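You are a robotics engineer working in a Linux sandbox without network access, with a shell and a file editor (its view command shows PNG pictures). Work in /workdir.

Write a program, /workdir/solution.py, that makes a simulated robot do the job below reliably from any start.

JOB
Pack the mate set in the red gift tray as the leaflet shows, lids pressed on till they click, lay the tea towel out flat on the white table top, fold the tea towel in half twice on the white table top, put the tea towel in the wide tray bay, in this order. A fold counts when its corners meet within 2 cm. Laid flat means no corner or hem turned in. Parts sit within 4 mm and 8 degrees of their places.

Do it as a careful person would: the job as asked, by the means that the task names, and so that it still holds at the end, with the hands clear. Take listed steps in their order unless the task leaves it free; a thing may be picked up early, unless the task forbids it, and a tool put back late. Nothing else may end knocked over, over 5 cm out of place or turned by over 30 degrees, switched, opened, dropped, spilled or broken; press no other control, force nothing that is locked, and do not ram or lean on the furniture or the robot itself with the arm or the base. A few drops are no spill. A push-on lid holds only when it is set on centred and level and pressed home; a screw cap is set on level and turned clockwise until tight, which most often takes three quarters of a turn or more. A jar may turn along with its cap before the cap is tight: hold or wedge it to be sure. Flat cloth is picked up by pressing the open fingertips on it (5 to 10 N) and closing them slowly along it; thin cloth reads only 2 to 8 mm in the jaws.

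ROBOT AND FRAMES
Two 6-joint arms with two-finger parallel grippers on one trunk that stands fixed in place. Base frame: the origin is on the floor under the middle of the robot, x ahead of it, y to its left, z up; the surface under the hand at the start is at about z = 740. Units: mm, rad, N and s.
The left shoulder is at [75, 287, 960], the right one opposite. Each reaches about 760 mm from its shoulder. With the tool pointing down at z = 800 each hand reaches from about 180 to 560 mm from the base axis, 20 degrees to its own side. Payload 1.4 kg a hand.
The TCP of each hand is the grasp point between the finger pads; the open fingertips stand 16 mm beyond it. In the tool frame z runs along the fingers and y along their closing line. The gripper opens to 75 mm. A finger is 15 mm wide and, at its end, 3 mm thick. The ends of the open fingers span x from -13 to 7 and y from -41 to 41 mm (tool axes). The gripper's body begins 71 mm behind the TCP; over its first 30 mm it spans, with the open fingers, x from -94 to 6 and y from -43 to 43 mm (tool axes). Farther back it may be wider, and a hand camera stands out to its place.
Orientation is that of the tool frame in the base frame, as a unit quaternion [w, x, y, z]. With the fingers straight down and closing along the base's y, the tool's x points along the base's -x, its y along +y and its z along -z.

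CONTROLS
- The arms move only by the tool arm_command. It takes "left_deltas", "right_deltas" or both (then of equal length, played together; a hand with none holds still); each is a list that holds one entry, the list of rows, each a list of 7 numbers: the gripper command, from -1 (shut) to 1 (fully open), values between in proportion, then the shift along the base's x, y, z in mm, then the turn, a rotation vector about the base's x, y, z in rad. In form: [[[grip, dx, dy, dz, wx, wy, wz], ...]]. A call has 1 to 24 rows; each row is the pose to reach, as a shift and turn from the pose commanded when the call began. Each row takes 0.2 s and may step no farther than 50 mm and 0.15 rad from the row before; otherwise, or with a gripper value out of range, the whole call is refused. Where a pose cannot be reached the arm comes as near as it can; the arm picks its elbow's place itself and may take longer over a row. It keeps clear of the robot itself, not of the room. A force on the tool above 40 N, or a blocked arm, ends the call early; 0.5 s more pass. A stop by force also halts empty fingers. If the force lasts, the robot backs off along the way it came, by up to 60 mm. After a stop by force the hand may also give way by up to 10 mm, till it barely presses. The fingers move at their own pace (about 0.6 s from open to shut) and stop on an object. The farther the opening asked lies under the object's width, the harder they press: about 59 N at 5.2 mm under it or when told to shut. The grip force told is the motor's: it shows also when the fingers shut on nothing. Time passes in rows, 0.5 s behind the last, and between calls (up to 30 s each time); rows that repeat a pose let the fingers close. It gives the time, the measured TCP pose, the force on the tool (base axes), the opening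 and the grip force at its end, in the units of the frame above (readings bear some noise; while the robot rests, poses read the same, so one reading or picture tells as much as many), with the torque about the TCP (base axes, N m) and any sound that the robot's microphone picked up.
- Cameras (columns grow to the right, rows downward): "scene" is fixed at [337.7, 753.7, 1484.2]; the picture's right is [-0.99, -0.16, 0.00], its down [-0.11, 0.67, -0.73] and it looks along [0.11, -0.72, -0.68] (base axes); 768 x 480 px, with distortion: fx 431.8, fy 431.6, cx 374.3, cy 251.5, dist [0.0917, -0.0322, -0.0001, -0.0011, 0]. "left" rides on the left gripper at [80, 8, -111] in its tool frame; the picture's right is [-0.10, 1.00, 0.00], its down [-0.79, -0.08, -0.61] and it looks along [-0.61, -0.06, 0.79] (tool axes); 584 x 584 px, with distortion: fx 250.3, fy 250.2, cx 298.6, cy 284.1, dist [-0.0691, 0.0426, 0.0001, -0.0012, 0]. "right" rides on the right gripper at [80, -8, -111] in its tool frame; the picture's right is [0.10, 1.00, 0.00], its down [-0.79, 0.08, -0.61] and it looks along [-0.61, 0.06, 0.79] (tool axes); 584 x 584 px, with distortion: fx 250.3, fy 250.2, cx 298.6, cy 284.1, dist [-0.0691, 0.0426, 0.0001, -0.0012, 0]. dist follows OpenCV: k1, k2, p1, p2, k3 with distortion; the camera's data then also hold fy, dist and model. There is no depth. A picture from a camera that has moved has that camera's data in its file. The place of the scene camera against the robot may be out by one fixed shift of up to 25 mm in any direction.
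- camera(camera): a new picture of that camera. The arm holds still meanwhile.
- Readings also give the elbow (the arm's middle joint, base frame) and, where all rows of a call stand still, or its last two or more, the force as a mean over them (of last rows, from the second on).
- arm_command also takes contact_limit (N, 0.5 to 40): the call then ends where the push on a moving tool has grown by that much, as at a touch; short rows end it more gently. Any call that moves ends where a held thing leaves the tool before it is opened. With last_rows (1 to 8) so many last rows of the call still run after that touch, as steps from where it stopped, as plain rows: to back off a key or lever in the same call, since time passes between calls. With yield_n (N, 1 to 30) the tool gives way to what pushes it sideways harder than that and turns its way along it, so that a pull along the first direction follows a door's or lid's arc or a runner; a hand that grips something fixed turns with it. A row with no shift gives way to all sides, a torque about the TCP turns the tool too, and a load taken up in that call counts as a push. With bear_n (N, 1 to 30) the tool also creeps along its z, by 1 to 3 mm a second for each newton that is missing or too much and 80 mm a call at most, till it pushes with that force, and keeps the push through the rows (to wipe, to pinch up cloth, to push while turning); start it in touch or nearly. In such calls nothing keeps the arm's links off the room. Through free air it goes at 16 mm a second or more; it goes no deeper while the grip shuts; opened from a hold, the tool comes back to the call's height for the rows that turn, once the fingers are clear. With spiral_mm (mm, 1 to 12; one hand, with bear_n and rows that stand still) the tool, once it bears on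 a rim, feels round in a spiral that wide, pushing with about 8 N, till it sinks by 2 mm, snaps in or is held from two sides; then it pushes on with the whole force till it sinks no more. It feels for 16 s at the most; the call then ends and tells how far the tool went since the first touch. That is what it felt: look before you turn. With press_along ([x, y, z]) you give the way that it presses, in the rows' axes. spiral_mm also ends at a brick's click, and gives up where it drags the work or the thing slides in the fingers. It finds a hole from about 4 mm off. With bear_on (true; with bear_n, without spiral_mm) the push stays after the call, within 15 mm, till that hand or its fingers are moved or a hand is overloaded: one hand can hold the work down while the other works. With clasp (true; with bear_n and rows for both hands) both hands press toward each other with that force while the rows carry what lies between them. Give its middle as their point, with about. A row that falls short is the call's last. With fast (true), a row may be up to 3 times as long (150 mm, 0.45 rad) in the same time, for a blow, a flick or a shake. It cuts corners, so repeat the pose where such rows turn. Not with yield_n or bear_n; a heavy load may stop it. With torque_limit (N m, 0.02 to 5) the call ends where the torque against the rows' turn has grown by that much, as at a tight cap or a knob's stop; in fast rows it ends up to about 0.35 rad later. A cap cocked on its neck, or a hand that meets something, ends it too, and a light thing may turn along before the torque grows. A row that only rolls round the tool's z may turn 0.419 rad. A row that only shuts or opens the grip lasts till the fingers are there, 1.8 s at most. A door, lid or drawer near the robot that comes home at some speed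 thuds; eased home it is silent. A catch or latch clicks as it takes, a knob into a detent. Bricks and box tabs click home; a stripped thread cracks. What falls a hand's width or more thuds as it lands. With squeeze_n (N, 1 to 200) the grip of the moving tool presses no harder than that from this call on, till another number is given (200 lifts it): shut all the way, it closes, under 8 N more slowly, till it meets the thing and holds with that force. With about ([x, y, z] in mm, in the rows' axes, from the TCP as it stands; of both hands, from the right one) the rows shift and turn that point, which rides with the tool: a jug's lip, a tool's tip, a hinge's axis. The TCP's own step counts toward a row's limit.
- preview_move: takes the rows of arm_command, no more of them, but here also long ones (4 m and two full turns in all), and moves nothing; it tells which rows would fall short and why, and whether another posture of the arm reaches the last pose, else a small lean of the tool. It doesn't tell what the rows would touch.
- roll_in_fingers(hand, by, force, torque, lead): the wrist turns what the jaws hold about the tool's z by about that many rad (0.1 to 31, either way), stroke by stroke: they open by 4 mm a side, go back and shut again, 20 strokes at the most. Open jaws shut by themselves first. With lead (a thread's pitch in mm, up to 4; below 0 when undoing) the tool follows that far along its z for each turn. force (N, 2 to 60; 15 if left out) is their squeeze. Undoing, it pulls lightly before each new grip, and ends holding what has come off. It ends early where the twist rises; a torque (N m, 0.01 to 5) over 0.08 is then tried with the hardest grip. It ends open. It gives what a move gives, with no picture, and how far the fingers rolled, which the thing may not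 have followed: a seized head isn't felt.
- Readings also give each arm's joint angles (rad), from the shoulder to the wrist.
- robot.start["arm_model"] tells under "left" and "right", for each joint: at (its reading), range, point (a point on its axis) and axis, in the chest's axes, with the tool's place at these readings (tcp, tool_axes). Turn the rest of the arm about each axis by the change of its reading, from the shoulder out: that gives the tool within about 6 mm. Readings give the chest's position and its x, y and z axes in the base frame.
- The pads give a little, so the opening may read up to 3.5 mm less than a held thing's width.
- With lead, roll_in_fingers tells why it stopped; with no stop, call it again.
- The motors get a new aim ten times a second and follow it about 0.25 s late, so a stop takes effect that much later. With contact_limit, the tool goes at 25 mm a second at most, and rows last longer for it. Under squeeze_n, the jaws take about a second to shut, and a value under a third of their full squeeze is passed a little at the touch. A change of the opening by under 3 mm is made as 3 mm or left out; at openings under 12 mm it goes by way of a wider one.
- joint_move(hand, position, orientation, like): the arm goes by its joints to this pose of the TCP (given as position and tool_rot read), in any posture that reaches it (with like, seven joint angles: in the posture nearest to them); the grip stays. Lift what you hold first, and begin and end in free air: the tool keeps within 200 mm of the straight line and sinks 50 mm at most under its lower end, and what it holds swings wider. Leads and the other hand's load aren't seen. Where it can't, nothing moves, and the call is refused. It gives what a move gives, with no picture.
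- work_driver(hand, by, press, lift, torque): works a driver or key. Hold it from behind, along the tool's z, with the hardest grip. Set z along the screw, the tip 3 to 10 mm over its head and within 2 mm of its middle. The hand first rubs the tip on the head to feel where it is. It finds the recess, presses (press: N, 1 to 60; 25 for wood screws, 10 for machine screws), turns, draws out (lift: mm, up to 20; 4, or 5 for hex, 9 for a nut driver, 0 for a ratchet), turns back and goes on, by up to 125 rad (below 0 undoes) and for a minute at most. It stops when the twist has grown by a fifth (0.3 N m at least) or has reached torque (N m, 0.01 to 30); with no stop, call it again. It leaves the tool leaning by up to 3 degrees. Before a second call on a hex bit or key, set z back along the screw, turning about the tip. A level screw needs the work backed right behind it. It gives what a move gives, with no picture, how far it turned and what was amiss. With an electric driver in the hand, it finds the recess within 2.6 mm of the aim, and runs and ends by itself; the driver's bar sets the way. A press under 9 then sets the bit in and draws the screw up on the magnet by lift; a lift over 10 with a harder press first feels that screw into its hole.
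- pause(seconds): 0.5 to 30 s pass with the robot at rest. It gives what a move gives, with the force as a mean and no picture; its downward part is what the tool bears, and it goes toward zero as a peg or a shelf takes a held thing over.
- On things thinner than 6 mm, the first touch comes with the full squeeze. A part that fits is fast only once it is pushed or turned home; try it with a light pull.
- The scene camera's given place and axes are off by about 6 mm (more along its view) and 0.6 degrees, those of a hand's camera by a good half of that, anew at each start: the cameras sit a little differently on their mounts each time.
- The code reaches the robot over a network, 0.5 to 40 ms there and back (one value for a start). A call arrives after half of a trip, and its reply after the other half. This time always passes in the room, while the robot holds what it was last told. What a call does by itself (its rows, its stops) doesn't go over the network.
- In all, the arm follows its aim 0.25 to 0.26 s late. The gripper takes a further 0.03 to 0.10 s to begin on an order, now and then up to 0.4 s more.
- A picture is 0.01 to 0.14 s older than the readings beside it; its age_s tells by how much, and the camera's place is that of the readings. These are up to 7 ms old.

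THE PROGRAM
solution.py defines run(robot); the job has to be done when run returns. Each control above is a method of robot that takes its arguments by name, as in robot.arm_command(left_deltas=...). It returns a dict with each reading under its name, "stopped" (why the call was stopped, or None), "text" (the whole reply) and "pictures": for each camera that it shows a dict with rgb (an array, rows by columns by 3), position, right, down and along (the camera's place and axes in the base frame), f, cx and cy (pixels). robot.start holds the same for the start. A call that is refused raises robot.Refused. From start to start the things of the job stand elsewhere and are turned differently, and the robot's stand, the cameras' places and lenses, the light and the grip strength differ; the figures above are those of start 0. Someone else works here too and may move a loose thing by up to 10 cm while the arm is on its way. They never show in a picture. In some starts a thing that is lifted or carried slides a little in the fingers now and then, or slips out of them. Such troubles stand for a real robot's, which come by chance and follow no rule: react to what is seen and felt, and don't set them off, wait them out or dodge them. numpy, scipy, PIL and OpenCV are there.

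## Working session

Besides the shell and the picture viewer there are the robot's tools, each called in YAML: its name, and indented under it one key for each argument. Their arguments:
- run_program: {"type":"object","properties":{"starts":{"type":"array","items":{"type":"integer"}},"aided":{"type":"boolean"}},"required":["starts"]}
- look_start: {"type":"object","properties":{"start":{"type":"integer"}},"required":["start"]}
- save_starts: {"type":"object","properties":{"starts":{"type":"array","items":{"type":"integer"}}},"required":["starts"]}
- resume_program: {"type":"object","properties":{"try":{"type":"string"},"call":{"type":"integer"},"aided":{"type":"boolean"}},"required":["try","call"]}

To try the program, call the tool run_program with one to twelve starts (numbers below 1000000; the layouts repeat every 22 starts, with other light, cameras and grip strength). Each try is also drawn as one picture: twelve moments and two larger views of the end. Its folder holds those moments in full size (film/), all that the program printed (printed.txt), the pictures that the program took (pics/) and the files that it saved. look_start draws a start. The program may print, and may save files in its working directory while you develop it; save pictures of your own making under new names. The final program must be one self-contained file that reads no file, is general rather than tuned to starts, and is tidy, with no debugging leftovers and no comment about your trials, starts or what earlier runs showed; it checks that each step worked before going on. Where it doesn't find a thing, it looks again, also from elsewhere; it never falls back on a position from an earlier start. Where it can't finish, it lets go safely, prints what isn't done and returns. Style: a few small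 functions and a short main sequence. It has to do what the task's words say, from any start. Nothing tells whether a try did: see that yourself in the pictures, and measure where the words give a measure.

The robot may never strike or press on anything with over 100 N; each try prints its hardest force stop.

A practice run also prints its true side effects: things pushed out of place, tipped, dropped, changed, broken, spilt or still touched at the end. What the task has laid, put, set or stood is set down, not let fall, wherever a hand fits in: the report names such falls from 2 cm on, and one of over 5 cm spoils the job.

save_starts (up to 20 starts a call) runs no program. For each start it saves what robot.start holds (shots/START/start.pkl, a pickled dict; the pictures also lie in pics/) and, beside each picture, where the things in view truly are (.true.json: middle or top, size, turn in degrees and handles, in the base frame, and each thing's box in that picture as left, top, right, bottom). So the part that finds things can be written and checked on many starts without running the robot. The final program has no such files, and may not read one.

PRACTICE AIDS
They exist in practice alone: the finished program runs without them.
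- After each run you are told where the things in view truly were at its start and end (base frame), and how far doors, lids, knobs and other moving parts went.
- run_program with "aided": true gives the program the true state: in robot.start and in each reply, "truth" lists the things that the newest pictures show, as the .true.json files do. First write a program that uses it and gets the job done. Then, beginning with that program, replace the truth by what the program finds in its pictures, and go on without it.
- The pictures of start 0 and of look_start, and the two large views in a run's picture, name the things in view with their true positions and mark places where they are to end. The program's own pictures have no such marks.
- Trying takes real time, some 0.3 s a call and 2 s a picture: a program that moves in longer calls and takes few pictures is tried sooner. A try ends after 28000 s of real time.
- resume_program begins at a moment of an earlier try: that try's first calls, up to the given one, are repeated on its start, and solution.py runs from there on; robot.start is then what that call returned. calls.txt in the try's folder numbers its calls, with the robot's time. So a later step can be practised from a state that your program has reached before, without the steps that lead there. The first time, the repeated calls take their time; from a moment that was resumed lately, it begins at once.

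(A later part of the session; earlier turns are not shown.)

run_program:
  starts: [8,16,50,66,76,39,11,31,37,73,1,3]
  aided: true

```text
start 8: the program ran to its end; ended at 1099 s after 710 calls; force stops 0; side effects: mate towel is still touched; picture: runs/053_start8/film.png
truly, at the start (base frame, mm): green yerba tin middle [600.0, -295.0, 789.0], turned -90.0 degrees; pink sugar tin middle [652.0, -375.0, 787.0], turned 88.0 degrees; orange coffee tin middle [633.0, -177.0, 789.0], turned 21.0 degrees; wooden mate cup middle [585.0, -514.0, 785.0], turned 179.0 degrees; steel drinking straw middle [517.0, -509.0, 770.0], turned -90.0 degrees; green tin lid middle [511.0, -178.0, 754.0], turned 0.0 degrees; pink tin lid middle [518.0, -295.0, 754.0], turned -90.0 degrees; orange tin lid middle [518.0, -375.0, 754.0], turned -90.0 degrees; tea towel middle [377.0, 111.0, 766.0], its own corners [[368.0, 85.0, 741.0], [513.0, 118.0, 741.0], [435.0, 43.0, 762.0], [239.0, 62.0, 741.0]], 17% lying open; white table top top [520.0, -90.0, 740.0], turned -90.0 degrees; wide tray bay top [310.0, -301.0, 745.0], turned -90.0 degrees; red gift tray middle [310.0, -390.0, 757.0], turned -90.0 degrees; mate set board middle [560.0, -390.0, 758.0], turned -90.0 degrees
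truly, at the end (base frame, mm): pink tin lid middle [405.0, -557.0, 831.0], turned -130.0 degrees; tea towel middle [310.0, 197.0, 784.0], its own corners [[339.0, 11.0, 740.0], [294.0, 225.0, 757.0], [357.0, 354.0, 955.0], [294.0, 85.0, 759.0]], 28% lying open; white table top top [520.0, -90.0, 740.0], turned -90.0 degrees; wide tray bay top [310.0, -301.0, 745.0], turned -90.0 degrees; red gift tray middle [310.0, -390.0, 757.0], turned -90.0 degrees
^^^^
  File "solution.py", line 2032, in note
    if reply['time_s'] > STOP: raise Stop()
                               ^^^^^^^^^^^^
<run_path>.Stop

start 16: the program ran to its end; ended at 1091 s after 705 calls; force stops 3, the hardest at 45 N; side effects: none; picture: runs/053_start16/film.png
truly, at the start (base frame, mm): green yerba tin middle [609.0, -250.0, 789.0], turned -163.0 degrees; pink sugar tin middle [600.0, -375.0, 789.0], turned -90.0 degrees; orange coffee tin middle [621.0, -161.0, 787.0], turned -3.0 degrees; wooden mate cup middle [583.0, -549.0, 785.0], turned 60.0 degrees; steel drinking straw middle [517.0, -510.0, 770.0], turned -90.0 degrees; green tin lid middle [541.0, -169.0, 753.0], turned -95.0 degrees; pink tin lid middle [518.0, -295.0, 754.0], turned -90.0 degrees; orange tin lid middle [594.0, -463.0, 754.0], turned -94.0 degrees; tea towel middle [387.0, 150.0, 763.0], its own corners [[362.0, 140.0, 741.0], [528.0, 122.0, 741.0], [423.0, 69.0, 741.0], [240.0, 147.0, 741.0]], 18% lying open; white table top top [520.0, -90.0, 740.0], turned -90.0 degrees; wide tray bay top [310.0, -301.0, 745.0], turned -90.0 degrees; red gift tray middle [310.0, -390.0, 757.0], turned -90.0 degrees; mate set board middle [560.0, -390.0, 758.0], turned -90.0 degrees
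truly, at the end (base frame, mm): green yerba tin middle [429.0, -445.0, 793.0], turned 163.0 degrees; pink sugar tin middle [422.0, -546.0, 788.0], turned -118.0 degrees; orange coffee tin middle [330.0, -463.0, 788.0], turned -75.0 degrees; wooden mate cup middle [583.0, -549.0, 785.0], turned 60.0 degrees; steel drinking straw middle [517.0, -510.0, 770.0], turned -90.0 degrees; green tin lid middle [444.0, -408.0, 811.0], turned -157.0 degrees; pink tin lid middle [422.0, -546.0, 831.0], turned -124.0 degrees; orange tin lid middle [371.0, -513.0, 765.0], turned 120.0 degrees; tea towel middle [476.0, 271.0, 743.0], its own corners [[606.0, 18.0, 741.0], [666.0, 437.0, 741.0], [346.0, 529.0, 739.0], [287.0, 65.0, 761.0]], 89% lying open; wide tray bay top [323.0, -293.0, 745.0], turned -89.0 degrees; red gift tray middle [325.0, -382.0, 757.0], turned -89.0 degrees; mate set leaflet middle [703.0, 101.0, 873.0], turned -88.0 degrees; mate set board middle [560.0, -390.0, 758.0], turned -90.0 degrees
Not done: the orange lid is not packed.
^^^^
  File "solution.py", line 2032, in note
    if reply['time_s'] > STOP: raise Stop()
                               ^^^^^^^^^^^^
<run_path>.Stop

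start 50: the program ran to its end; ended at 1091 s after 682 calls; force stops 0; side effects: none; picture: runs/053_start50/film.png
truly, at the start (base frame, mm): green yerba tin middle [600.0, -245.0, 789.0], turned -90.0 degrees; pink sugar tin middle [632.0, -364.0, 789.0], turned 147.0 degrees; orange coffee tin middle [600.0, -165.0, 789.0], turned -90.0 degrees; wooden mate cup middle [637.0, -480.0, 785.0], turned -118.0 degrees; steel drinking straw middle [518.0, -459.0, 770.0], turned -90.0 degrees; green tin lid middle [518.0, -165.0, 754.0], turned -90.0 degrees; pink tin lid middle [518.0, -245.0, 754.0], turned -90.0 degrees; orange tin lid middle [518.0, -325.0, 754.0], turned -90.0 degrees; tea towel middle [408.0, 182.0, 765.0], its own corners [[392.0, 166.0, 741.0], [545.0, 198.0, 741.0], [468.0, 118.0, 756.0], [273.0, 133.0, 741.0]], 18% lying open; white table top top [520.0, -40.0, 740.0], turned -90.0 degrees; wide tray bay top [310.0, -251.0, 745.0], turned -90.0 degrees; red gift tray middle [310.0, -340.0, 757.0], turned -90.0 degrees; mate set board middle [560.0, -340.0, 758.0], turned -90.0 degrees; mate set leaflet middle [736.0, 158.0, 873.0], turned -106.0 degrees
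truly, at the end (base frame, mm): green yerba tin middle [405.0, -421.0, 788.0], turned -146.0 degrees; pink sugar tin middle [405.0, -505.0, 788.0], turned 99.0 degrees; orange coffee tin middle [315.0, -421.0, 788.0], turned -137.0 degrees; wooden mate cup middle [315.0, -506.0, 784.0], turned -85.0 degrees; steel drinking straw middle [220.0, -462.0, 769.0], turned -90.0 degrees; green tin lid middle [405.0, -421.0, 831.0], turned -106.0 degrees; pink tin lid middle [405.0, -505.0, 831.0], turned -131.0 degrees; orange tin lid middle [315.0, -421.0, 831.0], turned -114.0 degrees; tea towel middle [469.0, 165.0, 744.0], its own corners [[270.0, 319.0, 751.0], [417.0, -112.0, 742.0], [400.0, 22.0, 741.0], [582.0, 423.0, 741.0]], 66% lying open; white table top top [520.0, -40.0, 740.0], turned -90.0 degrees; wide tray bay top [310.0, -251.0, 745.0], turned -90.0 degrees; mate set board middle [560.0, -340.0, 758.0], turned -90.0 degrees; red gift tray middle [310.0, -340.0, 757.0], turned -90.0 degrees; mate set leaflet middle [736.0, 158.0, 873.0], turned -106.0 degrees
^^^^
  File "solution.py", line 2032, in note
    if reply['time_s'] > STOP: raise Stop()
                               ^^^^^^^^^^^^
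<run_path>.Stop

start 66: the program ran to its end; ended at 1012 s after 749 calls; force stops 0; side effects: mate towel on the floor; picture: runs/053_start66/film.png
truly, at the start (base frame, mm): green yerba tin middle [650.0, -295.0, 789.0], turned -90.0 degrees; pink sugar tin middle [650.0, -375.0, 789.0], turned -90.0 degrees; orange coffee tin middle [650.0, -215.0, 789.0], turned -90.0 degrees; wooden mate cup middle [675.0, -500.0, 785.0], turned 43.0 degrees; steel drinking straw middle [568.0, -509.0, 770.0], turned -90.0 degrees; green tin lid middle [568.0, -215.0, 754.0], turned -90.0 degrees; pink tin lid middle [568.0, -295.0, 754.0], turned -90.0 degrees; orange tin lid middle [568.0, -375.0, 754.0], turned -90.0 degrees; tea towel middle [382.0, 142.0, 766.0], its own corners [[357.0, 121.0, 741.0], [512.0, 184.0, 741.0], [450.0, 94.0, 749.0], [258.0, 61.0, 741.0]], 17% lying open; white table top top [570.0, -90.0, 740.0], turned -90.0 degrees; wide tray bay top [360.0, -301.0, 745.0], turned -90.0 degrees; red gift tray middle [360.0, -390.0, 757.0], turned -90.0 degrees; mate set board middle [610.0, -390.0, 758.0], turned -90.0 degrees
truly, at the end (base frame, mm): green yerba tin middle [456.0, -472.0, 788.0], turned -113.0 degrees; pink sugar tin middle [455.0, -556.0, 788.0], turned -82.0 degrees; orange coffee tin middle [366.0, -473.0, 788.0], turned -130.0 degrees; wooden mate cup middle [366.0, -557.0, 784.0], turned 75.0 degrees; steel drinking straw middle [270.0, -512.0, 769.0], turned -90.0 degrees; green tin lid middle [456.0, -472.0, 831.0], turned -107.0 degrees; pink tin lid middle [455.0, -556.0, 831.0], turned -130.0 degrees; orange tin lid middle [366.0, -473.0, 831.0], turned -112.0 degrees; tea towel middle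 [186.0, -85.0, 64.0], its own corners [[183.0, -32.0, 95.0], [196.0, 54.0, 64.0], [91.0, -111.0, 112.0], [125.0, -234.0, 1.0]], 19% lying open; white table top top [570.0, -90.0, 740.0], turned -90.0 degrees; wide tray bay top [360.0, -301.0, 745.0], turned -90.0 degrees; red gift tray middle [360.0, -390.0, 757.0], turned -90.0 degrees; mate set board middle [609.0, -390.0, 758.0], turned -90.0 degrees
Not done: the towel is not packed.

start 76: the program ran to its end; ended at 1098 s after 691 calls; force stops 0; side effects: mate towel is still touched; picture: runs/053_start76/film.png
truly, at the start (base frame, mm): green yerba tin middle [600.0, -295.0, 789.0], turned -90.0 degrees; pink sugar tin middle [632.0, -442.0, 789.0], turned 76.0 degrees; orange coffee tin middle [624.0, -193.0, 789.0], turned 11.0 degrees; wooden mate cup middle [653.0, -540.0, 783.0], turned -80.0 degrees; steel drinking straw middle [517.0, -509.0, 770.0], turned -90.0 degrees; green tin lid middle [518.0, -215.0, 754.0], turned -90.0 degrees; pink tin lid middle [518.0, -295.0, 754.0], turned -90.0 degrees; orange tin lid middle [518.0, -375.0, 754.0], turned -90.0 degrees; tea towel middle [400.0, 82.0, 764.0], its own corners [[393.0, 62.0, 741.0], [519.0, 151.0, 741.0], [489.0, 43.0, 741.0], [286.0, 1.0, 741.0]], 18% lying open; white table top top [520.0, -90.0, 740.0], turned -90.0 degrees; wide tray bay top [310.0, -301.0, 745.0], turned -90.0 degrees; red gift tray middle [310.0, -390.0, 757.0], turned -90.0 degrees; mate set leaflet middle [693.0, 92.0, 873.0], turned -104.0 degrees
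truly, at the end (base frame, mm): orange coffee tin middle [314.0, -472.0, 788.0], turned -36.0 degrees; steel drinking straw middle [221.0, -513.0, 769.0], turned -90.0 degrees; pink tin lid middle [404.0, -555.0, 831.0], turned -130.0 degrees; orange tin lid middle [314.0, -472.0, 831.0], turned -113.0 degrees; tea towel middle [420.0, 126.0, 745.0], its own corners [[227.0, 293.0, 740.0], [324.0, -102.0, 781.0], [535.0, -78.0, 769.0], [560.0, 379.0, 741.0]], 86% lying open; white table top top [520.0, -90.0, 740.0], turned -90.0 degrees; red gift tray middle [310.0, -390.0, 757.0], turned -90.0 degrees; mate set board middle [559.0, -390.0, 758.0], turned -90.0 degrees; mate set leaflet middle [694.0, 91.0, 873.0], turned -104.0 degrees
^^^^
  File "solution.py", line 2032, in note
    if reply['time_s'] > STOP: raise Stop()
                               ^^^^^^^^^^^^
<run_path>.Stop

start 39: the program ran to its end; ended at 1090 s after 637 calls; force stops 0; side effects: mate towel is still touched; picture: runs/053_start39/film.png
truly, at the start (base frame, mm): green yerba tin middle [600.0, -295.0, 789.0], turned -90.0 degrees; pink sugar tin middle [600.0, -375.0, 789.0], turned -90.0 degrees; orange coffee tin middle [637.0, -181.0, 789.0], turned 86.0 degrees; wooden mate cup middle [632.0, -545.0, 785.0], turned 55.0 degrees; steel drinking straw middle [517.0, -509.0, 770.0], turned -90.0 degrees; green tin lid middle [518.0, -215.0, 754.0], turned -90.0 degrees; pink tin lid middle [518.0, -295.0, 754.0], turned -90.0 degrees; orange tin lid middle [518.0, -375.0, 754.0], turned -90.0 degrees; tea towel middle [343.0, 123.0, 765.0], its own corners [[323.0, 103.0, 741.0], [481.0, 156.0, 741.0], [406.0, 61.0, 746.0], [201.0, 79.0, 741.0]],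 18% lying open; white table top top [520.0, -90.0, 740.0], turned -90.0 degrees; wide tray bay top [310.0, -301.0, 745.0], turned -90.0 degrees; red gift tray middle [310.0, -390.0, 757.0], turned -90.0 degrees; mate set board middle [560.0, -390.0, 758.0], turned -90.0 degrees
truly, at the end (base frame, mm): green yerba tin middle [600.0, -295.0, 789.0], turned -90.0 degrees; pink sugar tin middle [600.0, -375.0, 789.0], turned -90.0 degrees; orange coffee tin middle [637.0, -181.0, 789.0], turned 86.0 degrees; wooden mate cup middle [632.0, -545.0, 785.0], turned 55.0 degrees; steel drinking straw middle [517.0, -509.0, 770.0], turned -90.0 degrees; green tin lid middle [518.0, -215.0, 754.0], turned -90.0 degrees; pink tin lid middle [518.0, -295.0, 754.0], turned -90.0 degrees; orange tin lid middle [518.0, -375.0, 754.0], turned -90.0 degrees; tea towel middle [461.0, 194.0, 749.0], its own corners [[496.0, -43.0, 759.0], [293.0, 268.0, 755.0], [584.0, 437.0, 744.0], [324.0, 163.0, 744.0]], 41% lying open; white table top top [520.0, -90.0, 740.0], turned -90.0 degrees; wide tray bay top [310.0, -301.0, 745.0], turned -90.0 degrees; mate set leaflet middle [780.0, 10.0, 873.0], turned -90.0 degrees; yellow t-shirt middle [783.0, 380.0, 772.0], its own corners (two of the hem, then the upper outer ends) [[704.0, 376.0, 741.0], [776.0, 383.0, 741.0], [832.0, 281.0, 741.0], [729.0, 457.0, 741.0]], the middle of its top edge [867.0, 357.0, 745.0], 21% lying open; mate set board middle [560.0, -390.0, 758.0], turned -90.0 degrees; red gift tray middle [310.0, -390.0, 757.0], turned -90.0 degrees
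^^^^
  File "solution.py", line 2032, in note
    if reply['time_s'] > STOP: raise Stop()
                               ^^^^^^^^^^^^
<run_path>.Stop

start 11: the program ran to its end; ended at 1091 s after 628 calls; force stops 0; side effects: mate towel is still touched; picture: runs/053_start11/film.png
truly, at the start (base frame, mm): green yerba tin middle [595.0, -453.0, 789.0], turned -136.0 degrees; pink sugar tin middle [600.0, -275.0, 789.0], turned -90.0 degrees; orange coffee tin middle [618.0, -90.0, 789.0], turned 9.0 degrees; wooden mate cup middle [600.0, -365.0, 785.0], turned -90.0 degrees; steel drinking straw middle [517.0, -409.0, 770.0], turned -90.0 degrees; green tin lid middle [518.0, -115.0, 754.0], turned -90.0 degrees; pink tin lid middle [548.0, -199.0, 754.0], turned 1.0 degrees; orange tin lid middle [637.0, -188.0, 754.0], turned 23.0 degrees; tea towel middle [351.0, 199.0, 766.0], its own corners [[323.0, 185.0, 741.0], [486.0, 197.0, 741.0], [399.0, 121.0, 755.0], [180.0, 215.0, 741.0]], 19% lying open; white table top top [520.0, 10.0, 740.0], turned -90.0 degrees; wide tray bay top [310.0, -201.0, 745.0], turned -90.0 degrees; red gift tray middle [310.0, -290.0, 757.0], turned -90.0 degrees; mate set board middle [560.0, -290.0, 758.0], turned -90.0 degrees
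truly, at the end (base frame, mm): green yerba tin middle [595.0, -453.0, 789.0], turned -136.0 degrees; pink sugar tin middle [600.0, -275.0, 789.0], turned -90.0 degrees; orange coffee tin middle [618.0, -90.0, 789.0], turned 9.0 degrees; wooden mate cup middle [600.0, -365.0, 785.0], turned -90.0 degrees; steel drinking straw middle [517.0, -409.0, 770.0], turned -90.0 degrees; green tin lid middle [518.0, -115.0, 754.0], turned -90.0 degrees; pink tin lid middle [548.0, -199.0, 754.0], turned 1.0 degrees; orange tin lid middle [637.0, -188.0, 754.0], turned 23.0 degrees; tea towel middle [247.0, 87.0, 750.0], its own corners [[229.0, 19.0, 769.0], [235.0, 16.0, 771.0], [133.0, -56.0, 741.0], [241.0, 254.0, 755.0]], 29% lying open; white table top top [520.0, 10.0, 740.0], turned -90.0 degrees; wide tray bay top [305.0, -212.0, 745.0], turned -89.0 degrees; red gift tray middle [307.0, -301.0, 757.0], turned -89.0 degrees; mate set board middle [560.0, -290.0, 758.0], turned -90.0 degrees
^^^^
  File "solution.py", line 2032, in note
    if reply['time_s'] > STOP: raise Stop()
                               ^^^^^^^^^^^^
<run_path>.Stop

start 31: the program ran to its end; ended at 1090 s after 669 calls; force stops 0; side effects: none; picture: runs/053_start31/film.png
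truly, at the start (base frame, mm): green yerba tin middle [596.0, -503.0, 789.0], turned -16.0 degrees; pink sugar tin middle [600.0, -325.0, 789.0], turned -90.0 degrees; orange coffee tin middle [607.0, -113.0, 787.0], turned -124.0 degrees; wooden mate cup middle [627.0, -405.0, 785.0], turned -103.0 degrees; steel drinking straw middle [517.0, -460.0, 770.0], turned -90.0 degrees; green tin lid middle [518.0, -165.0, 754.0], turned -90.0 degrees; pink tin lid middle [613.0, -246.0, 754.0], turned 74.0 degrees; orange tin lid middle [518.0, -325.0, 754.0], turned -90.0 degrees; tea towel middle [350.0, 132.0, 766.0], its own corners [[326.0, 122.0, 741.0], [482.0, 113.0, 741.0], [385.0, 41.0, 741.0], [212.0, 101.0, 741.0]], 19% lying open; white table top top [520.0, -40.0, 740.0], turned -90.0 degrees; wide tray bay top [310.0, -251.0, 745.0], turned -90.0 degrees; red gift tray middle [310.0, -340.0, 757.0], turned -90.0 degrees; mate set board middle [560.0, -340.0, 758.0], turned -90.0 degrees
truly, at the end (base frame, mm): green yerba tin middle [596.0, -503.0, 789.0], turned -16.0 degrees; pink sugar tin middle [600.0, -325.0, 789.0], turned -90.0 degrees; orange coffee tin middle [610.0, -110.0, 787.0], turned -136.0 degrees; wooden mate cup middle [627.0, -405.0, 785.0], turned -103.0 degrees; steel drinking straw middle [517.0, -460.0, 770.0], turned -90.0 degrees; green tin lid middle [518.0, -165.0, 754.0], turned -90.0 degrees; pink tin lid middle [613.0, -246.0, 754.0], turned 74.0 degrees; orange tin lid middle [518.0, -325.0, 754.0], turned -90.0 degrees; tea towel middle [361.0, 133.0, 742.0], its own corners [[183.0, 365.0, 741.0], [221.0, -91.0, 741.0], [511.0, -110.0, 741.0], [533.0, 358.0, 752.0]], 92% lying open; white table top top [520.0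, -40.0, 740.0], turned -90.0 degrees; wide tray bay top [310.0, -251.0, 745.0], turned -90.0 degrees; mate set board middle [560.0, -340.0, 758.0], turned -90.0 degrees; red gift tray middle [310.0, -340.0, 757.0], turned -90.0 degrees; mate set leaflet middle [773.0, 153.0, 873.0], turned -90.0 degrees
^^^^
  File "solution.py", line 2032, in note
    if reply['time_s'] > STOP: raise Stop()
                               ^^^^^^^^^^^^
<run_path>.Stop

start 37: the program ran to its end; ended at 1092 s after 617 calls; force stops 0; side effects: none; picture: runs/053_start37/film.png
truly, at the start (base frame, mm): green yerba tin middle [600.0, -295.0, 789.0], turned -90.0 degrees; pink sugar tin middle [600.0, -375.0, 789.0], turned -90.0 degrees; orange coffee tin middle [600.0, -215.0, 789.0], turned -90.0 degrees; wooden mate cup middle [582.0, -500.0, 785.0], turned -41.0 degrees; steel drinking straw middle [518.0, -509.0, 770.0], turned -90.0 degrees; green tin lid middle [518.0, -215.0, 754.0], turned -90.0 degrees; pink tin lid middle [518.0, -295.0, 754.0], turned -90.0 degrees; orange tin lid middle [518.0, -375.0, 754.0], turned -90.0 degrees; tea towel middle [364.0, 148.0, 765.0], its own corners [[352.0, 121.0, 741.0], [492.0, 196.0, 741.0], [435.0, 105.0, 748.0], [263.0, 59.0, 741.0]], 17% lying open; white table top top [520.0, -90.0, 740.0], turned -90.0 degrees; wide tray bay top [310.0, -301.0, 745.0], turned -90.0 degrees; red gift tray middle [310.0, -390.0, 757.0], turned -90.0 degrees; mate set board middle [560.0, -390.0, 758.0], turned -90.0 degrees
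truly, at the end (base frame, mm): green yerba tin middle [600.0, -295.0, 789.0], turned -90.0 degrees; pink sugar tin middle [600.0, -375.0, 789.0], turned -90.0 degrees; orange coffee tin middle [600.0, -215.0, 789.0], turned -90.0 degrees; wooden mate cup middle [582.0, -500.0, 785.0], turned -41.0 degrees; steel drinking straw middle [518.0, -509.0, 770.0], turned -90.0 degrees; green tin lid middle [518.0, -215.0, 754.0], turned -90.0 degrees; pink tin lid middle [518.0, -295.0, 754.0], turned -90.0 degrees; orange tin lid middle [518.0, -375.0, 754.0], turned -90.0 degrees; tea towel middle [471.0, 267.0, 742.0], its own corners [[328.0, 521.0, 742.0], [276.0, 61.0, 752.0], [606.0, 9.0, 741.0], [616.0, 429.0, 745.0]], 94% lying open; white table top top [520.0, -90.0, 740.0], turned -90.0 degrees; wide tray bay top [310.0, -301.0, 745.0], turned -90.0 degrees; yellow t-shirt middle [783.0, 380.0, 772.0], its own corners (two of the hem, then the upper outer ends) [[704.0, 375.0, 741.0], [776.0, 383.0, 741.0], [833.0, 282.0, 747.0], [728.0, 457.0, 741.0]], the middle of its top edge [867.0, 357.0, 745.0], 21% lying open; red gift tray middle [310.0, -390.0, 757.0], turned -90.0 degrees; mate set board middle [560.0, -390.0, 758.0], turned -90.0 degrees; mate set leaflet middle [746.0, 81.0, 873.0], turned -90.0 degrees
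^^^^
  File "solution.py", line 2032, in note
    if reply['time_s'] > STOP: raise Stop()
                               ^^^^^^^^^^^^
<run_path>.Stop

start 73: the program ran to its end; ended at 1091 s after 626 calls; force stops 0; side effects: none; picture: runs/053_start73/film.png
truly, at the start (base frame, mm): green yerba tin middle [653.0, -193.0, 787.0], turned 25.0 degrees; pink sugar tin middle [600.0, -275.0, 789.0], turned -90.0 degrees; orange coffee tin middle [618.0, -63.0, 787.0], turned 147.0 degrees; wooden mate cup middle [575.0, -405.0, 785.0], turned 17.0 degrees; steel drinking straw middle [517.0, -410.0, 770.0], turned -90.0 degrees; green tin lid middle [518.0, -115.0, 754.0], turned -90.0 degrees; pink tin lid middle [518.0, -195.0, 754.0], turned -90.0 degrees; orange tin lid middle [518.0, -275.0, 754.0], turned -90.0 degrees; tea towel middle [388.0, 191.0, 763.0], its own corners [[368.0, 174.0, 741.0], [525.0, 175.0, 741.0], [434.0, 114.0, 749.0], [222.0, 211.0, 742.0]], 19% lying open; white table top top [520.0, 10.0, 740.0], turned -90.0 degrees; wide tray bay top [310.0, -201.0, 745.0], turned -90.0 degrees; red gift tray middle [310.0, -290.0, 757.0], turned -90.0 degrees; mate set board middle [560.0, -290.0, 758.0], turned -90.0 degrees
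truly, at the end (base frame, mm): green yerba tin middle [653.0, -193.0, 787.0], turned 25.0 degrees; pink sugar tin middle [600.0, -275.0, 789.0], turned -90.0 degrees; orange coffee tin middle [618.0, -63.0, 787.0], turned 147.0 degrees; wooden mate cup middle [575.0, -405.0, 785.0], turned 17.0 degrees; steel drinking straw middle [517.0, -410.0, 770.0], turned -90.0 degrees; green tin lid middle [518.0, -115.0, 754.0], turned -90.0 degrees; pink tin lid middle [518.0, -195.0, 754.0], turned -90.0 degrees; orange tin lid middle [518.0, -275.0, 754.0], turned -90.0 degrees; tea towel middle [473.0, 200.0, 744.0], its own corners [[575.0, -10.0, 741.0], [314.0, 277.0, 750.0], [575.0, 481.0, 741.0], [281.0, 128.0, 753.0]], 55% lying open; white table top top [520.0, 10.0, 740.0], turned -90.0 degrees; wide tray bay top [310.0, -201.0, 745.0], turned -90.0 degrees; red gift tray middle [310.0, -290.0, 757.0], turned -90.0 degrees; mate set board middle [560.0, -290.0, 758.0], turned -90.0 degrees
^^^^
  File "solution.py", line 2032, in note
    if reply['time_s'] > STOP: raise Stop()
                               ^^^^^^^^^^^^
<run_path>.Stop

start 1: the program ran to its end; ended at 1091 s after 638 calls; force stops 0; side effects: mate towel is still touched; picture: runs/053_start1/film.png
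truly, at the start (base frame, mm): green yerba tin middle [655.0, -244.0, 787.0], turned -5.0 degrees; pink sugar tin middle [600.0, -325.0, 789.0], turned -90.0 degrees; orange coffee tin middle [634.0, -424.0, 789.0], turned -105.0 degrees; wooden mate cup middle [594.0, -520.0, 785.0], turned 111.0 degrees; steel drinking straw middle [517.0, -459.0, 770.0], turned -90.0 degrees; green tin lid middle [518.0, -165.0, 754.0], turned -90.0 degrees; pink tin lid middle [518.0, -245.0, 754.0], turned -90.0 degrees; orange tin lid middle [518.0, -325.0, 754.0], turned -90.0 degrees; tea towel middle [335.0, 210.0, 766.0], its own corners [[324.0, 186.0, 741.0], [463.0, 234.0, 741.0], [404.0, 150.0, 759.0], [213.0, 160.0, 741.0]], 16% lying open; white table top top [520.0, -40.0, 740.0], turned -90.0 degrees; wide tray bay top [310.0, -251.0, 745.0], turned -90.0 degrees; red gift tray middle [310.0, -340.0, 757.0], turned -90.0 degrees; mate set board middle [560.0, -340.0, 758.0], turned -90.0 degrees
truly, at the end (base frame, mm): green yerba tin middle [655.0, -244.0, 787.0], turned -5.0 degrees; pink sugar tin middle [600.0, -325.0, 789.0], turned -90.0 degrees; orange coffee tin middle [634.0, -424.0, 789.0], turned -105.0 degrees; wooden mate cup middle [594.0, -520.0, 785.0], turned 111.0 degrees; green tin lid middle [518.0, -165.0, 754.0], turned -90.0 degrees; pink tin lid middle [518.0, -245.0, 754.0], turned -90.0 degrees; orange tin lid middle [518.0, -325.0, 754.0], turned -90.0 degrees; tea towel middle [399.0, 150.0, 744.0], its own corners [[579.0, 333.0, 759.0], [521.0, -34.0, 744.0], [215.0, -75.0, 741.0], [267.0, 372.0, 775.0]], 86% lying open; white table top top [520.0, -40.0, 740.0], turned -90.0 degrees; wide tray bay top [310.0, -251.0, 745.0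], turned -90.0 degrees; mate set leaflet middle [706.0, 136.0, 873.0], turned -105.0 degrees; yellow t-shirt middle [783.0, 430.0, 772.0], its own corners (two of the hem, then the upper outer ends) [[704.0, 425.0, 741.0], [776.0, 433.0, 741.0], [833.0, 331.0, 741.0], [728.0, 506.0, 741.0]], the middle of its top edge [867.0, 407.0, 745.0], 21% lying open; mate set board middle [560.0, -340.0, 758.0], turned -90.0 degrees; green handled stamp middle [765.0, 395.0, 475.0], turned -90.0 degrees; red handled stamp middle [765.0, 450.0, 475.0], turned -90.0 degrees; red gift tray middle [310.0, -340.0, 757.0], turned -90.0 degrees
^^^^
  File "solution.py", line 2032, in note
    if reply['time_s'] > STOP: raise Stop()
                               ^^^^^^^^^^^^
<run_path>.Stop

start 3: the program ran to its end; ended at 1092 s after 668 calls; force stops 0; side effects: mate towel is still touched; picture: runs/053_start3/film.png
truly, at the start (base frame, mm): green yerba tin middle [656.0, -364.0, 787.0], turned 65.0 degrees; pink sugar tin middle [577.0, -576.0, 789.0], turned 74.0 degrees; orange coffee tin middle [618.0, -161.0, 787.0], turned 132.0 degrees; wooden mate cup middle [600.0, -465.0, 785.0], turned -90.0 degrees; steel drinking straw middle [517.0, -510.0, 770.0], turned -90.0 degrees; green tin lid middle [518.0, -215.0, 754.0], turned -90.0 degrees; pink tin lid middle [518.0, -295.0, 754.0], turned -90.0 degrees; orange tin lid middle [518.0, -375.0, 754.0], turned -90.0 degrees; tea towel middle [360.0, 95.0, 769.0], its own corners [[335.0, 73.0, 741.0], [496.0, 90.0, 741.0], [413.0, 27.0, 782.0], [222.0, 47.0, 741.0]], 17% lying open; white table top top [520.0, -90.0, 740.0], turned -90.0 degrees; wide tray bay top [310.0, -301.0, 745.0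], turned -90.0 degrees; red gift tray middle [310.0, -390.0, 757.0], turned -90.0 degrees; mate set board middle [560.0, -390.0, 758.0], turned -90.0 degrees
truly, at the end (base frame, mm): green yerba tin middle [656.0, -364.0, 787.0], turned 65.0 degrees; pink sugar tin middle [577.0, -576.0, 789.0], turned 74.0 degrees; orange coffee tin middle [648.0, -180.0, 788.0], turned 133.0 degrees; wooden mate cup middle [600.0, -465.0, 785.0], turned -90.0 degrees; steel drinking straw middle [517.0, -510.0, 770.0], turned -90.0 degrees; green tin lid middle [518.0, -215.0, 754.0], turned -90.0 degrees; pink tin lid middle [518.0, -295.0, 754.0], turned -90.0 degrees; orange tin lid middle [518.0, -375.0, 754.0], turned -90.0 degrees; tea towel middle [368.0, 155.0, 743.0], its own corners [[462.0, -47.0, 743.0], [429.0, 351.0, 742.0], [444.0, 397.0, 748.0], [464.0, -75.0, 741.0]], 51% lying open; white table top top [520.0, -90.0, 740.0], turned -90.0 degrees; wide tray bay top [310.0, -301.0, 745.0], turned -90.0 degrees; mate set leaflet middle [806.0, -28.0, 873.0], turned -88.0 degrees; yellow t-shirt middle [783.0, 379.0, 772.0], its own corners (two of the hem, then the upper outer ends) [[704.0, 375.0, 741.0], [776.0, 383.0, 741.0], [832.0, 281.0, 741.0], [728.0, 456.0, 741.0]], the middle of its top edge [867.0, 357.0, 745.0], 21% lying open; mate set board middle [560.0, -390.0, 758.0], turned -90.0 degrees; red gift tray middle [310.0, -390.0, 757.0], turned -90.0 degrees
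^^^^
  File "solution.py", line 2032, in note
    if reply['time_s'] > STOP: raise Stop()
                               ^^^^^^^^^^^^
<run_path>.Stop
```

```bash
cd /workdir/runs; for s in 39 11 31 37; do echo "== $s"; awk '/^  t[0-9]/{t=$1} /^(STATE|FLAT|RESULT)/{print t,$0}' 053_start$s/log.txt | sed 's/np.float64//g' | cut -c1-170; done
```

```text
== 39
t41.1 STATE 0 ([-298, -488, -225, -228, -291, -259], [0, 0, 5, 0], 0.18, 823.0) []
t41.1 RESULT plan near -8.0 False
t137.5 RESULT lay near 384
t156.2 STATE 1 ([-1, -18, -40, 8, 4, 8], [0, 0, 0, 0], 0.98, 758.0) ['near']
t160.3 RESULT uncurl 0 [541.6 399.3] T 1.02 ([-1, -18, -40, 8, 4, 8], [0, 0, 0, 0], 0.98, 758.0)
t182.6 RESULT uncurl 1 [541.6 399.3] T 1.02 ([3, -9, -31, 8, 0, 3], [0, 0, 0, 0], 0.96, 757.0)
t204.8 RESULT uncurl 2 [541.6 399.3] T 0.46 ([-2, -37, -67, 7, -5, -3], [0, 0, 0, 0], 0.95, 762.0)
t204.8 RESULT plan near 0.30000000000000004 True
t225.6 STATE 2 ([-2, -37, -67, 7, -5, -3], [0, 0, 0, 0], 0.95, 762.0) ['near', 'far']
t230.0 RESULT uncurl 0 [644.1 478.9] T 0.63 ([-2, -37, -67, 7, -5, -3], [0, 0, 0, 0], 0.95, 762.0)
t253.1 RESULT uncurl 1 [644.1 478.9] T 0.51 ([0, -35, -78, 9, -55, -54], [0, 0, 0, -61], 0.91, 761.0)
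t276.0 RESULT uncurl 2 [644.1 478.9] T 1.01 ([-26, -62, -110, 6, -149, -130], [-23, 0, 0, -149], 0.75, 775.0)
t276.0 RESULT plan near 1.5 True
t296.0 STATE 3 ([-26, -62, -110, 6, -149, -130], [-23, 0, 0, -149], 0.75, 775.0) ['near', 'far', 'far']
t296.0 RESULT plan near -8.0 False
t470.3 RESULT lay near 546
t510.7 RESULT lay near 378
t528.6 STATE 4 ([-64, -56, -14, -86, -458, -253], [0, 2, 15, 5], 0.4, 767.0) ['near', 'far', 'far', 'near']
t528.6 RESULT plan far 0.5 False
t590.9 RESULT lay far 503
t610.8 STATE 5 ([-36, -33, -12, -1, -435, -5], [18, 8, 8, 2], 0.55, 768.0) ['near', 'far', 'far', 'near', 'far']
t610.8 RESULT plan far -0.7 False
t678.0 RESULT lay far 509
t697.5 STATE 6 ([-38, -17, -27, -8, -446, -30], [10, 16, 0, 3], 0.47, 780.0) ['near', 'far', 'far', 'near', 'far', 'far']
t697.5 RESULT plan far -1.2 False
t761.4 RESULT lay far 442
t781.3 STATE 7 ([-69, -155, -46, -4, -401, -9], [0, 11, 1, 3], 0.48, 776.0) ['near', 'far', 'far', 'near', 'far', 'far', 'far']
t781.3 RESULT plan far -1.2 False
t914.3 RESULT lay near 499
t956.0 RESULT lay near 370
t974.0 STATE 8 ([-38, -47, -13, -94, -400, -264], [2, 1, 9, 7], 0.38, 769.0) ['near', 'far', 'far', 'near', 'far', 'far', 'far', 'near']
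t974.0 RESULT plan far 0.5 False
t1049.4 RESULT lay far 464
t1064.0 STATE 9 ([-97, -99, -83, -12, -472, -87], [0, 14, 3, 3], 0.42, 780.0) ['near', 'far', 'far', 'near', 'far', 'far', 'far', 'near', 'far']
t1064.0 RESULT plan far -0.7 False
== 11
t41.8 STATE 0 ([-302, -482, -203, -233, -275, -227], [0, 0, 14, 0], 0.19, 820.0) []
t41.8 RESULT plan near -8.0 False
t142.7 RESULT lay near 372
t162.3 STATE 1 ([4, -42, -63, -8, -16, -22], [0, 0, 0, 0], 0.9, 777.0) ['near']
t162.3 RESULT plan far 1.0 False
t220.6 RESULT lay far 376
t239.8 STATE 2 ([8, -1, -6, -3, -3, -6], [0, 0, 0, 0], 0.96, 758.0) ['near', 'far']
t239.8 FLAT 2 ([8, -1, -6, -3, -3, -6], [0, 0, 0, 0], 0.96, 758.0)
t287.8 RESULT hems 436 426 [[404, 487], [408, 80], [441, 49], [425, 506]]
t312.7 RESULT end [359.6  35.3 742. ] 94 width 165 prior [353.1  44.1] 92
t315.6 RESULT end [346.3 501.5 742. ] -91 width 162 prior [338.  508.8] -88
t315.6 RESULT fold1 [[1.0], [8.0]] 03:[5,-6,1] 12:[-4,-15,1] 32:[-20,451,0] max 466
t316.8 RESULT end [346.8 499.4 742. ] -92 width 162 prior [346.3 501.5] -91
t316.8 RESULT edge 700.4 way 152 03:[5,-6,1] 12:[-4,-15,1] 32:[-20,451,0] max 466
t327.8 RESULT end [309.4 652.  742. ] -87 width 165 prior [306.3 650.5] -86
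t327.8 RESULT edge 700.4 way -1 03:[10,-4,8] 12:[-2,-12,2] 32:[-40,461,-16] max 475
t330.6 RESULT end [340.7 177.8 742. ] 94 width 168 prior [337.8 187.9] 93
t339.9 RESULT held 51.4 35 28 depth 19 yaw 3
t350.7 RESULT held 2.5 35 28 depth 15 yaw 3
t360.2 RESULT laid2 03:[11,5,-7] 12:[-2,-13,1] 32:[-4,-32,9] max 33
t367.1 RESULT end [350. 163. 742.] 95 width 157 prior [340.7 177.8] 94
t367.1 RESULT fold2 [(0.0), (0.0), (14.0)] 03:[10,5,-2] 12:[-2,-13,0] 32:[-2,-31,2] max 31 765.0
t369.3 RESULT tray again [ -2.  -10.9  -0.7] 0.9
t387.2 RESULT end [449.  541.6 742. ] 178 width 162 prior [444.8 545.5] 180
t387.2 RESULT turned way 32 swing -2 x 351 03:[-4,11,-2] 12:[12,-3,0] 32:[30,-6,2] max 31
t398.6 RESULT end [451.6 572.7 742. ] -180 width 159 prior [450.9 576.2] -180
t398.6 RESULT turned way 4 swing 0 x 351 03:[-5,10,-6] 12:[13,2,9] 32:[30,2,15] max 34
t410.0 RESULT held 55.1 35 37 depth 23 yaw 0
t420.1 RESULT held 3.0 35 37 depth 19 yaw 0
t432.2 RESULT carried 03:[6,10,0] 12:[10,2,9] 32:[14,-10,-4] max 20
t437.5 RESULT on rim 03:[0,2,-2] 12:[9,-5,-6] 32:[21,-6,-12] max 26
t447.1 RESULT end None
t448.3 RESULT end [ 347.8 -165.7  742. ] 143 width 135 prior [ 414.1 -125.3] -178
t448.3 RESULT bay [-46.7 115.9] 38 [100.] 03:[1,2,-2] 12:[10,-6,-6] 32:[23,-8,-10] max 27 802.0
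t461.9 RESULT end [ 404.6 -239.5  742. ] 176 width 178 prior [ 415.  -202.7] -179
t461.9 RESULT bay [-12.3 -18.8] 6 [25.] 03:[1,2,-3] 12:[13,-5,3] 32:[25,-1,2] max 26 774.0
t474.3 RESULT end [ 402.7 -217.1  742. ] -179 width 179 prior [ 415.1 -211. ] -178
t474.3 RESULT bay [-14.5  -5.8] 1 [44.] 03:[4,2,-3] 12:[14,-3,5] 32:[23,2,6] max 27 773.0
t474.3 RESULT place [[103, 77, 9], [90, 70, 11], [76, 73, 6], [99, 75, 12]]
t474.3 RESULT PACKED
t483.2 STATE 0 ([-450, -554, -345, -335, -571, -442], [13, 15, 10, 16], 0.13, 773.0) []
t483.2 RESULT plan near -8.0 False
t567.7 RESULT lay near 557
t607.6 RESULT lay near 406
t626.3 STATE 1 ([0, -45, -121, -92, -67, 3], [7, 0, 2, 17], 0.78, 763.0) ['near']
t626.3 RESULT plan far 2.0 False
t680.9 RESULT lay far 377
t699.8 STATE 2 ([9, 11, -3, 5, 6, 11], [6, 3, 0, 15], 1.0, 756.0) ['near', 'far']
t699.8 FLAT 2 ([9, 11, -3, 5, 6, 11], [6, 3, 0, 15], 1.0, 756.0)
t763.6 RESULT hems 447 421 [[406, 57], [399, 450], [424, 502], [411, 36]]
t789.2 RESULT end [371.8  44.2 742. ] 96 width 168 prior [366.4  10.5] 94
t792.1 RESULT end [329.6 519.3 742. ] -85 width 174 prior [332.1 474.3] -86
t792.1 RESULT fold1 [[0.0], [7.0]] 03:[35,-14,5] 12:[3,-7,5] 32:[4,-465,0] max 481
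t793.3 RESULT end [329.6 519.9 742. ] -85 width 173 prior [329.6 519.3] -85
t793.3 RESULT edge 710.4 way 133 03:[35,-14,5] 12:[3,-7,5] 32:[4,-465,0] max 481
t804.2 RESULT end [311.4 652.4 742. ] -85 width 174 prior [306.  653.3] -82
t804.2 RESULT edge 710.4 way 0 03:[36,-11,3] 12:[3,3,15] 32:[13,-454,25] max 470
t807.0 RESULT end [360.2 178.4 742. ] 97 width 168 prior [354.5 189.4] 95
t816.1 RESULT held 2.6 35 28 depth 18 yaw 5
t825.6 RESULT laid2 03:[36,-10,5] 12:[1,3,-15] 32:[-34,26,-18] max 46
t832.5 RESULT end [363.3 166.5 742. ] 98 width 170 prior [360.2 178.4] 97
t832.5 RESULT fold2 [(3.0), (5.0), (11.0)] 03:[37,-10,2] 12:[1,4,-4] 32:[-37,26,-4] max 45 763.0
t834.5 RESULT tray again [ 0.  -0.5 -0.2] -0.0
t851.2 RESULT end [449.6 548.7 742. ] 178 width 173 prior [447.3 552.1] 180
t851.2 RESULT turned way 25 swing -2 x 353 03:[18,36,1] 12:[-3,1,-4] 32:[-34,-34,-4] max 48
t861.3 RESULT end [454.3 566.9 742. ] 178 width 165 prior [453.4 575.2] -180
t861.3 RESULT turned way 8 swing -2 x 357 03:[17,31,-17] 12:[-5,-2,-9] 32:[-34,-31,8] max 47
t871.1 RESULT end [454.7 572.5 742. ] -179 width 153 prior [456.  577.4] -180
t871.1 RESULT turned way 7 swing 1 x 353 03:[15,25,-25] 12:[-4,-5,-7] 32:[-31,-27,19] max 45
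t882.1 RESULT end [456.2 575.  742. ] -179 width 143 prior [454.6 580.5] -180
t882.1 RESULT turned way 4 swing 1 x 355 03:[15,25,-29] 12:[-4,-7,-6] 32:[-32,-28,23] max 48
t893.5 RESULT held 53.0 35 37 depth 23 yaw 1
t903.4 RESULT held 4.4 35 37 depth 19 yaw 1
t915.5 RESULT carried 03:[36,19,5] 12:[-5,5,-3] 32:[-57,-8,-3] max 58
t920.9 RESULT on rim 03:[61,3,18] 12:[-2,5,-5] 32:[-72,4,-16] max 74
t930.5 RESULT end [ 369.1 -154.4  742. ] 146 width 146 prior [ 414.2 -125.9] -178
t930.5 RESULT bay [-28. 124.] 36 [100.] 03:[66,5,17] 12:[-2,4,-5] 32:[-78,2,-15] max 79 798.0
t943.3 RESULT end [ 414.6 -209.6  742. ] 179 width 169 prior [ 418.4 -207.7] -178
t943.3 RESULT bay [-2.7  4.6] 2 [0.] 03:[20,-1,1] 12:[-3,2,-3] 32:[-39,4,-3] max 39 786.0
t943.3 RESULT place [[97, 85, 2], [113, 84, 1], [116, 82, 4], [77, 86, 1]]
t943.3 RESULT PACKED
t952.2 STATE 0 ([-449, -562, -329, -345, -545, -426], [6, 5, 8, 5], 0.21, 786.0) []
t952.2 RESULT plan near -8.0 False
t1016.2 RESULT lay near 294
t1034.3 STATE 1 ([-456, -576, -97, -345, -324, -209], [12, 12, 14, 18], 0.3, 785.0) ['near']
t1034.3 RESULT plan far 1.0 False
== 31
t42.0 STATE 0 ([-309, -481, -233, -228, -311, -282], [0, 0, 0, 0], 0.19, 821.0) []
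t42.0 RESULT plan near -8.0 False
t131.7 RESULT lay near 378
t150.1 STATE 1 ([7, 7, -38, -6, -34, -7], [0, 0, 0, 0], 0.95, 763.0) ['near']
t154.0 RESULT uncurl 0 [187.3 392.8] T 0.85 ([7, 7, -38, -6, -34, -7], [0, 0, 0, 0], 0.95, 763.0)
t177.3 RESULT uncurl 1 [187.3 392.8] T 0.85 ([10, 4, -14, 2, -7, -5], [0, 0, 0, -1], 0.99, 754.0)
t200.7 RESULT uncurl 2 [187.3 392.8] T -0.06 ([9, 0, -104, -13, -88, -25], [0, 0, 0, -104], 0.88, 755.0)
t200.7 RESULT plan far 2.0 True
t221.0 STATE 2 ([9, 0, -104, -13, -88, -25], [0, 0, 0, -104], 0.88, 755.0) ['near', 'near']
t221.0 RESULT plan far 2.0 False
t266.6 RESULT lay far 411
t285.5 STATE 3 ([6, -1, 0, -1, 7, 1], [0, 0, 1, 0], 0.99, 750.0) ['near', 'near', 'far']
t285.5 FLAT 3 ([6, -1, 0, -1, 7, 1], [0, 0, 1, 0], 0.99, 750.0)
t340.0 RESULT hems 449 415 [[406, 392], [406, 14], [454, -18], [420, 449]]
t365.4 RESULT end [371.4  -3.1 742. ] 88 width 155 prior [369.7 -41.8] 96
t368.2 RESULT end [331.9 470.5 742. ] -90 width 167 prior [324.2 420.9] -84
t368.2 RESULT fold1 [[10.0], [13.0]] 03:[7,-12,2] 12:[-10,-14,2] 32:[-40,474,5] max 489
t369.4 RESULT end [330.3 470.3 742. ] -90 width 167 prior [331.9 470.5] -90
t369.4 RESULT edge 699.6 way 122 03:[7,-12,2] 12:[-10,-14,2] 32:[-40,474,5] max 489
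t380.1 RESULT end [309.2 587.7 742. ] -89 width 169 prior [307.1 590.9] -87
t380.1 RESULT edge 699.6 way 5 03:[7,-11,7] 12:[-10,-13,2] 32:[-45,472,-10] max 486
t389.5 RESULT end [310.2 588.6 742. ] -89 width 169 prior [309. 591.] -89
t389.5 RESULT edge 699.6 way 4 03:[8,-10,7] 12:[-10,-13,2] 32:[-46,470,-12] max 485
t392.3 RESULT end [348.2 117.8 742. ] 90 width 167 prior [314.6 123.6] 91
t401.0 RESULT held 2.4 35 16 depth 14 yaw 1
t410.5 RESULT laid2 03:[7,7,-2] 12:[-10,-13,0] 32:[-17,-10,5] max 20
t416.9 RESULT end [349.1 117.9 742. ] 91 width 172 prior [348.2 117.8] 90
t416.9 RESULT fold2 [(7.0), (11.0), (8.0)] 03:[5,6,-4] 12:[-10,-13,0] 32:[-15,-9,7] max 19 766.0
t418.9 RESULT tray again [ 2.1 -0.8 -0.8] 0.1
t435.6 RESULT end [431.3 484.8 742. ] 176 width 176 prior [439.3 491.1] 180
t435.6 RESULT turned way 25 swing -4 x 338 03:[-6,6,-3] 12:[12,-11,0] 32:[8,-15,6] max 18
t446.7 RESULT end [438.8 504.8 742. ] 177 width 167 prior [437.1 515.8] -180
t446.7 RESULT turned way 8 swing -3 x 343 03:[-7,4,-7] 12:[12,-6,12] 32:[8,-8,21] max 24
t457.6 RESULT end [440.3 510.6 742. ] 178 width 167 prior [442.5 516.4] -180
t457.6 RESULT turned way 4 swing -2 x 343 03:[-7,1,-9] 12:[13,-4,12] 32:[8,-2,25] max 26
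t465.1 RESULT held 0.0 35 22 depth 23 yaw -2
t473.9 RESULT held 0.0 35 22 depth 19 yaw -2
t483.0 RESULT held 0.0 35 22 depth 15 yaw -2
t485.8 RESULT trouble the towel's overhanging edge could not be gripped
t497.5 STATE 0 ([-452, -573, -343, -332, -574, -452], [3, 2, 0, 7], 0.26, 764.0) []
t497.5 RESULT plan far -7.0 False
t610.5 RESULT lay near 480
t652.4 RESULT lay near 374
t670.4 STATE 1 ([-36, -53, -89, -74, -72, -4], [2, 0, 4, 10], 0.76, 765.0) ['near']
t670.4 RESULT plan far 1.0 False
t726.3 RESULT lay far 374
t745.1 STATE 2 ([7, -39, 5, -36, -25, -60], [0, 20, 9, 8], 0.92, 769.0) ['near', 'far']
t751.4 RESULT uncurl 0 [593.6 -66. ] T 0.84 ([7, -39, 5, -36, -25, -60], [0, 20, 9, 8], 0.92, 769.0)
t773.2 RESULT uncurl 1 [593.6 -66. ] T 0.84 ([2, -34, 3, -43, -34, -53], [0, 20, 0, 8], 0.91, 766.0)
t795.3 RESULT uncurl 2 [593.6 -66. ] T 0.84 ([2, -33, 3, -45, -34, -50], [0, 20, 0, 8], 0.91, 767.0)
t795.3 RESULT plan near 1.5 True
t835.6 STATE 3 ([-13, -37, 7, -36, -31, -49], [0, 14, 0, 8], 0.9, 768.0) ['near', 'far', 'far']
t835.6 RESULT plan near 1.0 False
t885.7 RESULT lay near 380
t904.1 STATE 4 ([-6, 11, 1, -5, -12, 7], [0, 0, 0, 9], 0.97, 754.0) ['near', 'far', 'far', 'near']
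t904.1 RESULT plan far 0.5 False
t923.8 STATE 5 ([-6, 11, 1, -5, -12, 7], [0, 0, 0, 9], 0.97, 754.0) ['near', 'far', 'far', 'near', 'far']
t923.8 RESULT plan near 0.5 False
t976.3 RESULT lay near 355
t994.9 STATE 6 ([-9, -4, -2, -48, -32, 3], [0, 2, 0, 10], 0.92, 775.0) ['near', 'far', 'far', 'near', 'far', 'near']
t994.9 RESULT plan far 0.5 False
t1014.3 STATE 7 ([-9, -4, -2, -48, -32, 3], [0, 2, 0, 10], 0.92, 775.0) ['near', 'far', 'far', 'near', 'far', 'near', 'far']
t1014.3 RESULT plan near 0.5 False
t1066.5 RESULT lay near 378
t1084.7 STATE 8 ([-7, -4, 1, -58, -35, 4], [0, 0, 0, 11], 0.92, 769.0) ['near', 'far', 'far', 'near', 'far', 'near', 'far', 'near']
t1084.7 RESULT plan far 0.5 False
== 37
t41.9 STATE 0 ([-306, -497, -241, -242, -315, -287], [0, 0, 7, 0], 0.17, 820.0) []
t41.9 RESULT plan near -8.0 False
t145.9 RESULT lay near 378
t164.4 STATE 1 ([2, -2, 4, -17, 2, 9], [0, 0, 0, 0], 0.97, 757.0) ['near']
t164.4 RESULT plan far 2.0 False
t242.5 RESULT lay far 378
t261.5 STATE 2 ([6, 6, 6, 1, 10, 7], [0, 0, 2, 0], 1.0, 748.0) ['near', 'far']
t261.5 FLAT 2 ([6, 6, 6, 1, 10, 7], [0, 0, 2, 0], 1.0, 748.0)
t312.6 RESULT hems 454 416 [[405, 378], [397, -42], [467, -56], [427, 415]]
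t338.4 RESULT end [383.  -79.2 742. ] 92 width 151 prior [371.2 -75.4] 95
t341.3 RESULT end [339.2 387.1 742. ] -92 width 152 prior [327.5 387.6] -85
t341.3 RESULT fold1 [[15.0], [100.0]] 03:[-6,-23,2] 12:[-19,-20,1] 32:[-64,465,0] max 487
t389.9 RESULT hems 396 378 [[426, 344], [404, -42], [463, -44], [375, 422]]
t413.7 RESULT end [319.2 -48.9 742. ] 83 width 123 prior [314.7 -86.9] 93
t416.6 RESULT end [320.  421.4 742. ] -96 width 154 prior [289.6 377.4] -87
t416.6 RESULT fold1 [[100.0], [100.0]] 03:[26,-45,0] 12:[-74,-42,0] 32:[-74,471,0] max 513
t479.1 RESULT hems 388 386 [[399, 349], [396, -35], [420, 90], [379, 322]]
t502.6 RESULT end None
t503.8 RESULT end None
t503.8 RESULT trouble the folded towel is not where it should be
t512.9 STATE 0 ([-13, -272, -280, -197, -119, -134], [0, 0, 0, 7], 0.38, 778.0) []
t512.9 RESULT plan near 1.0 False
t564.4 RESULT lay near 411
t582.6 STATE 1 ([-65, -171, -277, -176, -110, 7], [3, 1, 0, 3], 0.6, 769.0) ['near']
t582.6 RESULT plan far 1.0 False
t667.0 RESULT lay far 371
t686.1 STATE 2 ([-1, -1, -4, -14, -7, 4], [0, 11, 0, 0], 0.97, 752.0) ['near', 'far']
t686.1 FLAT 2 ([-1, -1, -4, -14, -7, 4], [0, 11, 0, 0], 0.97, 752.0)
t733.9 RESULT hems 379 401 [[404, 421], [456, -28], [419, -43], [396, 374]]
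t757.8 RESULT end None
t759.1 RESULT end None
t759.1 RESULT trouble the folded towel is not where it should be
t767.9 STATE 0 ([-6, -69, -300, -251, -171, -1], [0, 0, 0, 2], 0.51, 774.0) []
t767.9 RESULT plan near 0.0 False
t822.1 RESULT lay near 371
t840.5 STATE 1 ([-26, -106, -331, -312, -153, -1], [0, 9, 0, 16], 0.45, 767.0) ['near']
t840.5 RESULT plan far 1.0 False
t894.5 RESULT lay far 373
t913.3 STATE 2 ([2, -48, -10, -24, -17, -55], [2, 13, 0, 0], 0.92, 763.0) ['near', 'far']
t913.3 RESULT plan near 0.5 False
t966.0 RESULT lay near 371
t985.0 STATE 3 ([7, 8, -19, -1, -6, 10], [4, 11, 0, 0], 0.96, 759.0) ['near', 'far', 'near']
t985.0 RESULT plan far 1.5 False
t1034.7 RESULT lay far 391
t1053.5 STATE 4 ([5, 14, -38, -1, -69, -38], [2, 11, 0, 0], 0.98, 752.0) ['near', 'far', 'near', 'far']
t1057.5 RESULT uncurl 0 [562.9 397.7] T 0.83 ([5, 14, -38, -1, -69, -38], [2, 11, 0, 0], 0.98, 752.0)
t1079.9 RESULT uncurl 1 [562.9 397.7] T 0.83 ([4, 8, -39, -1, -66, -41], [2, 11, 0, 3], 0.99, 752.0)
```

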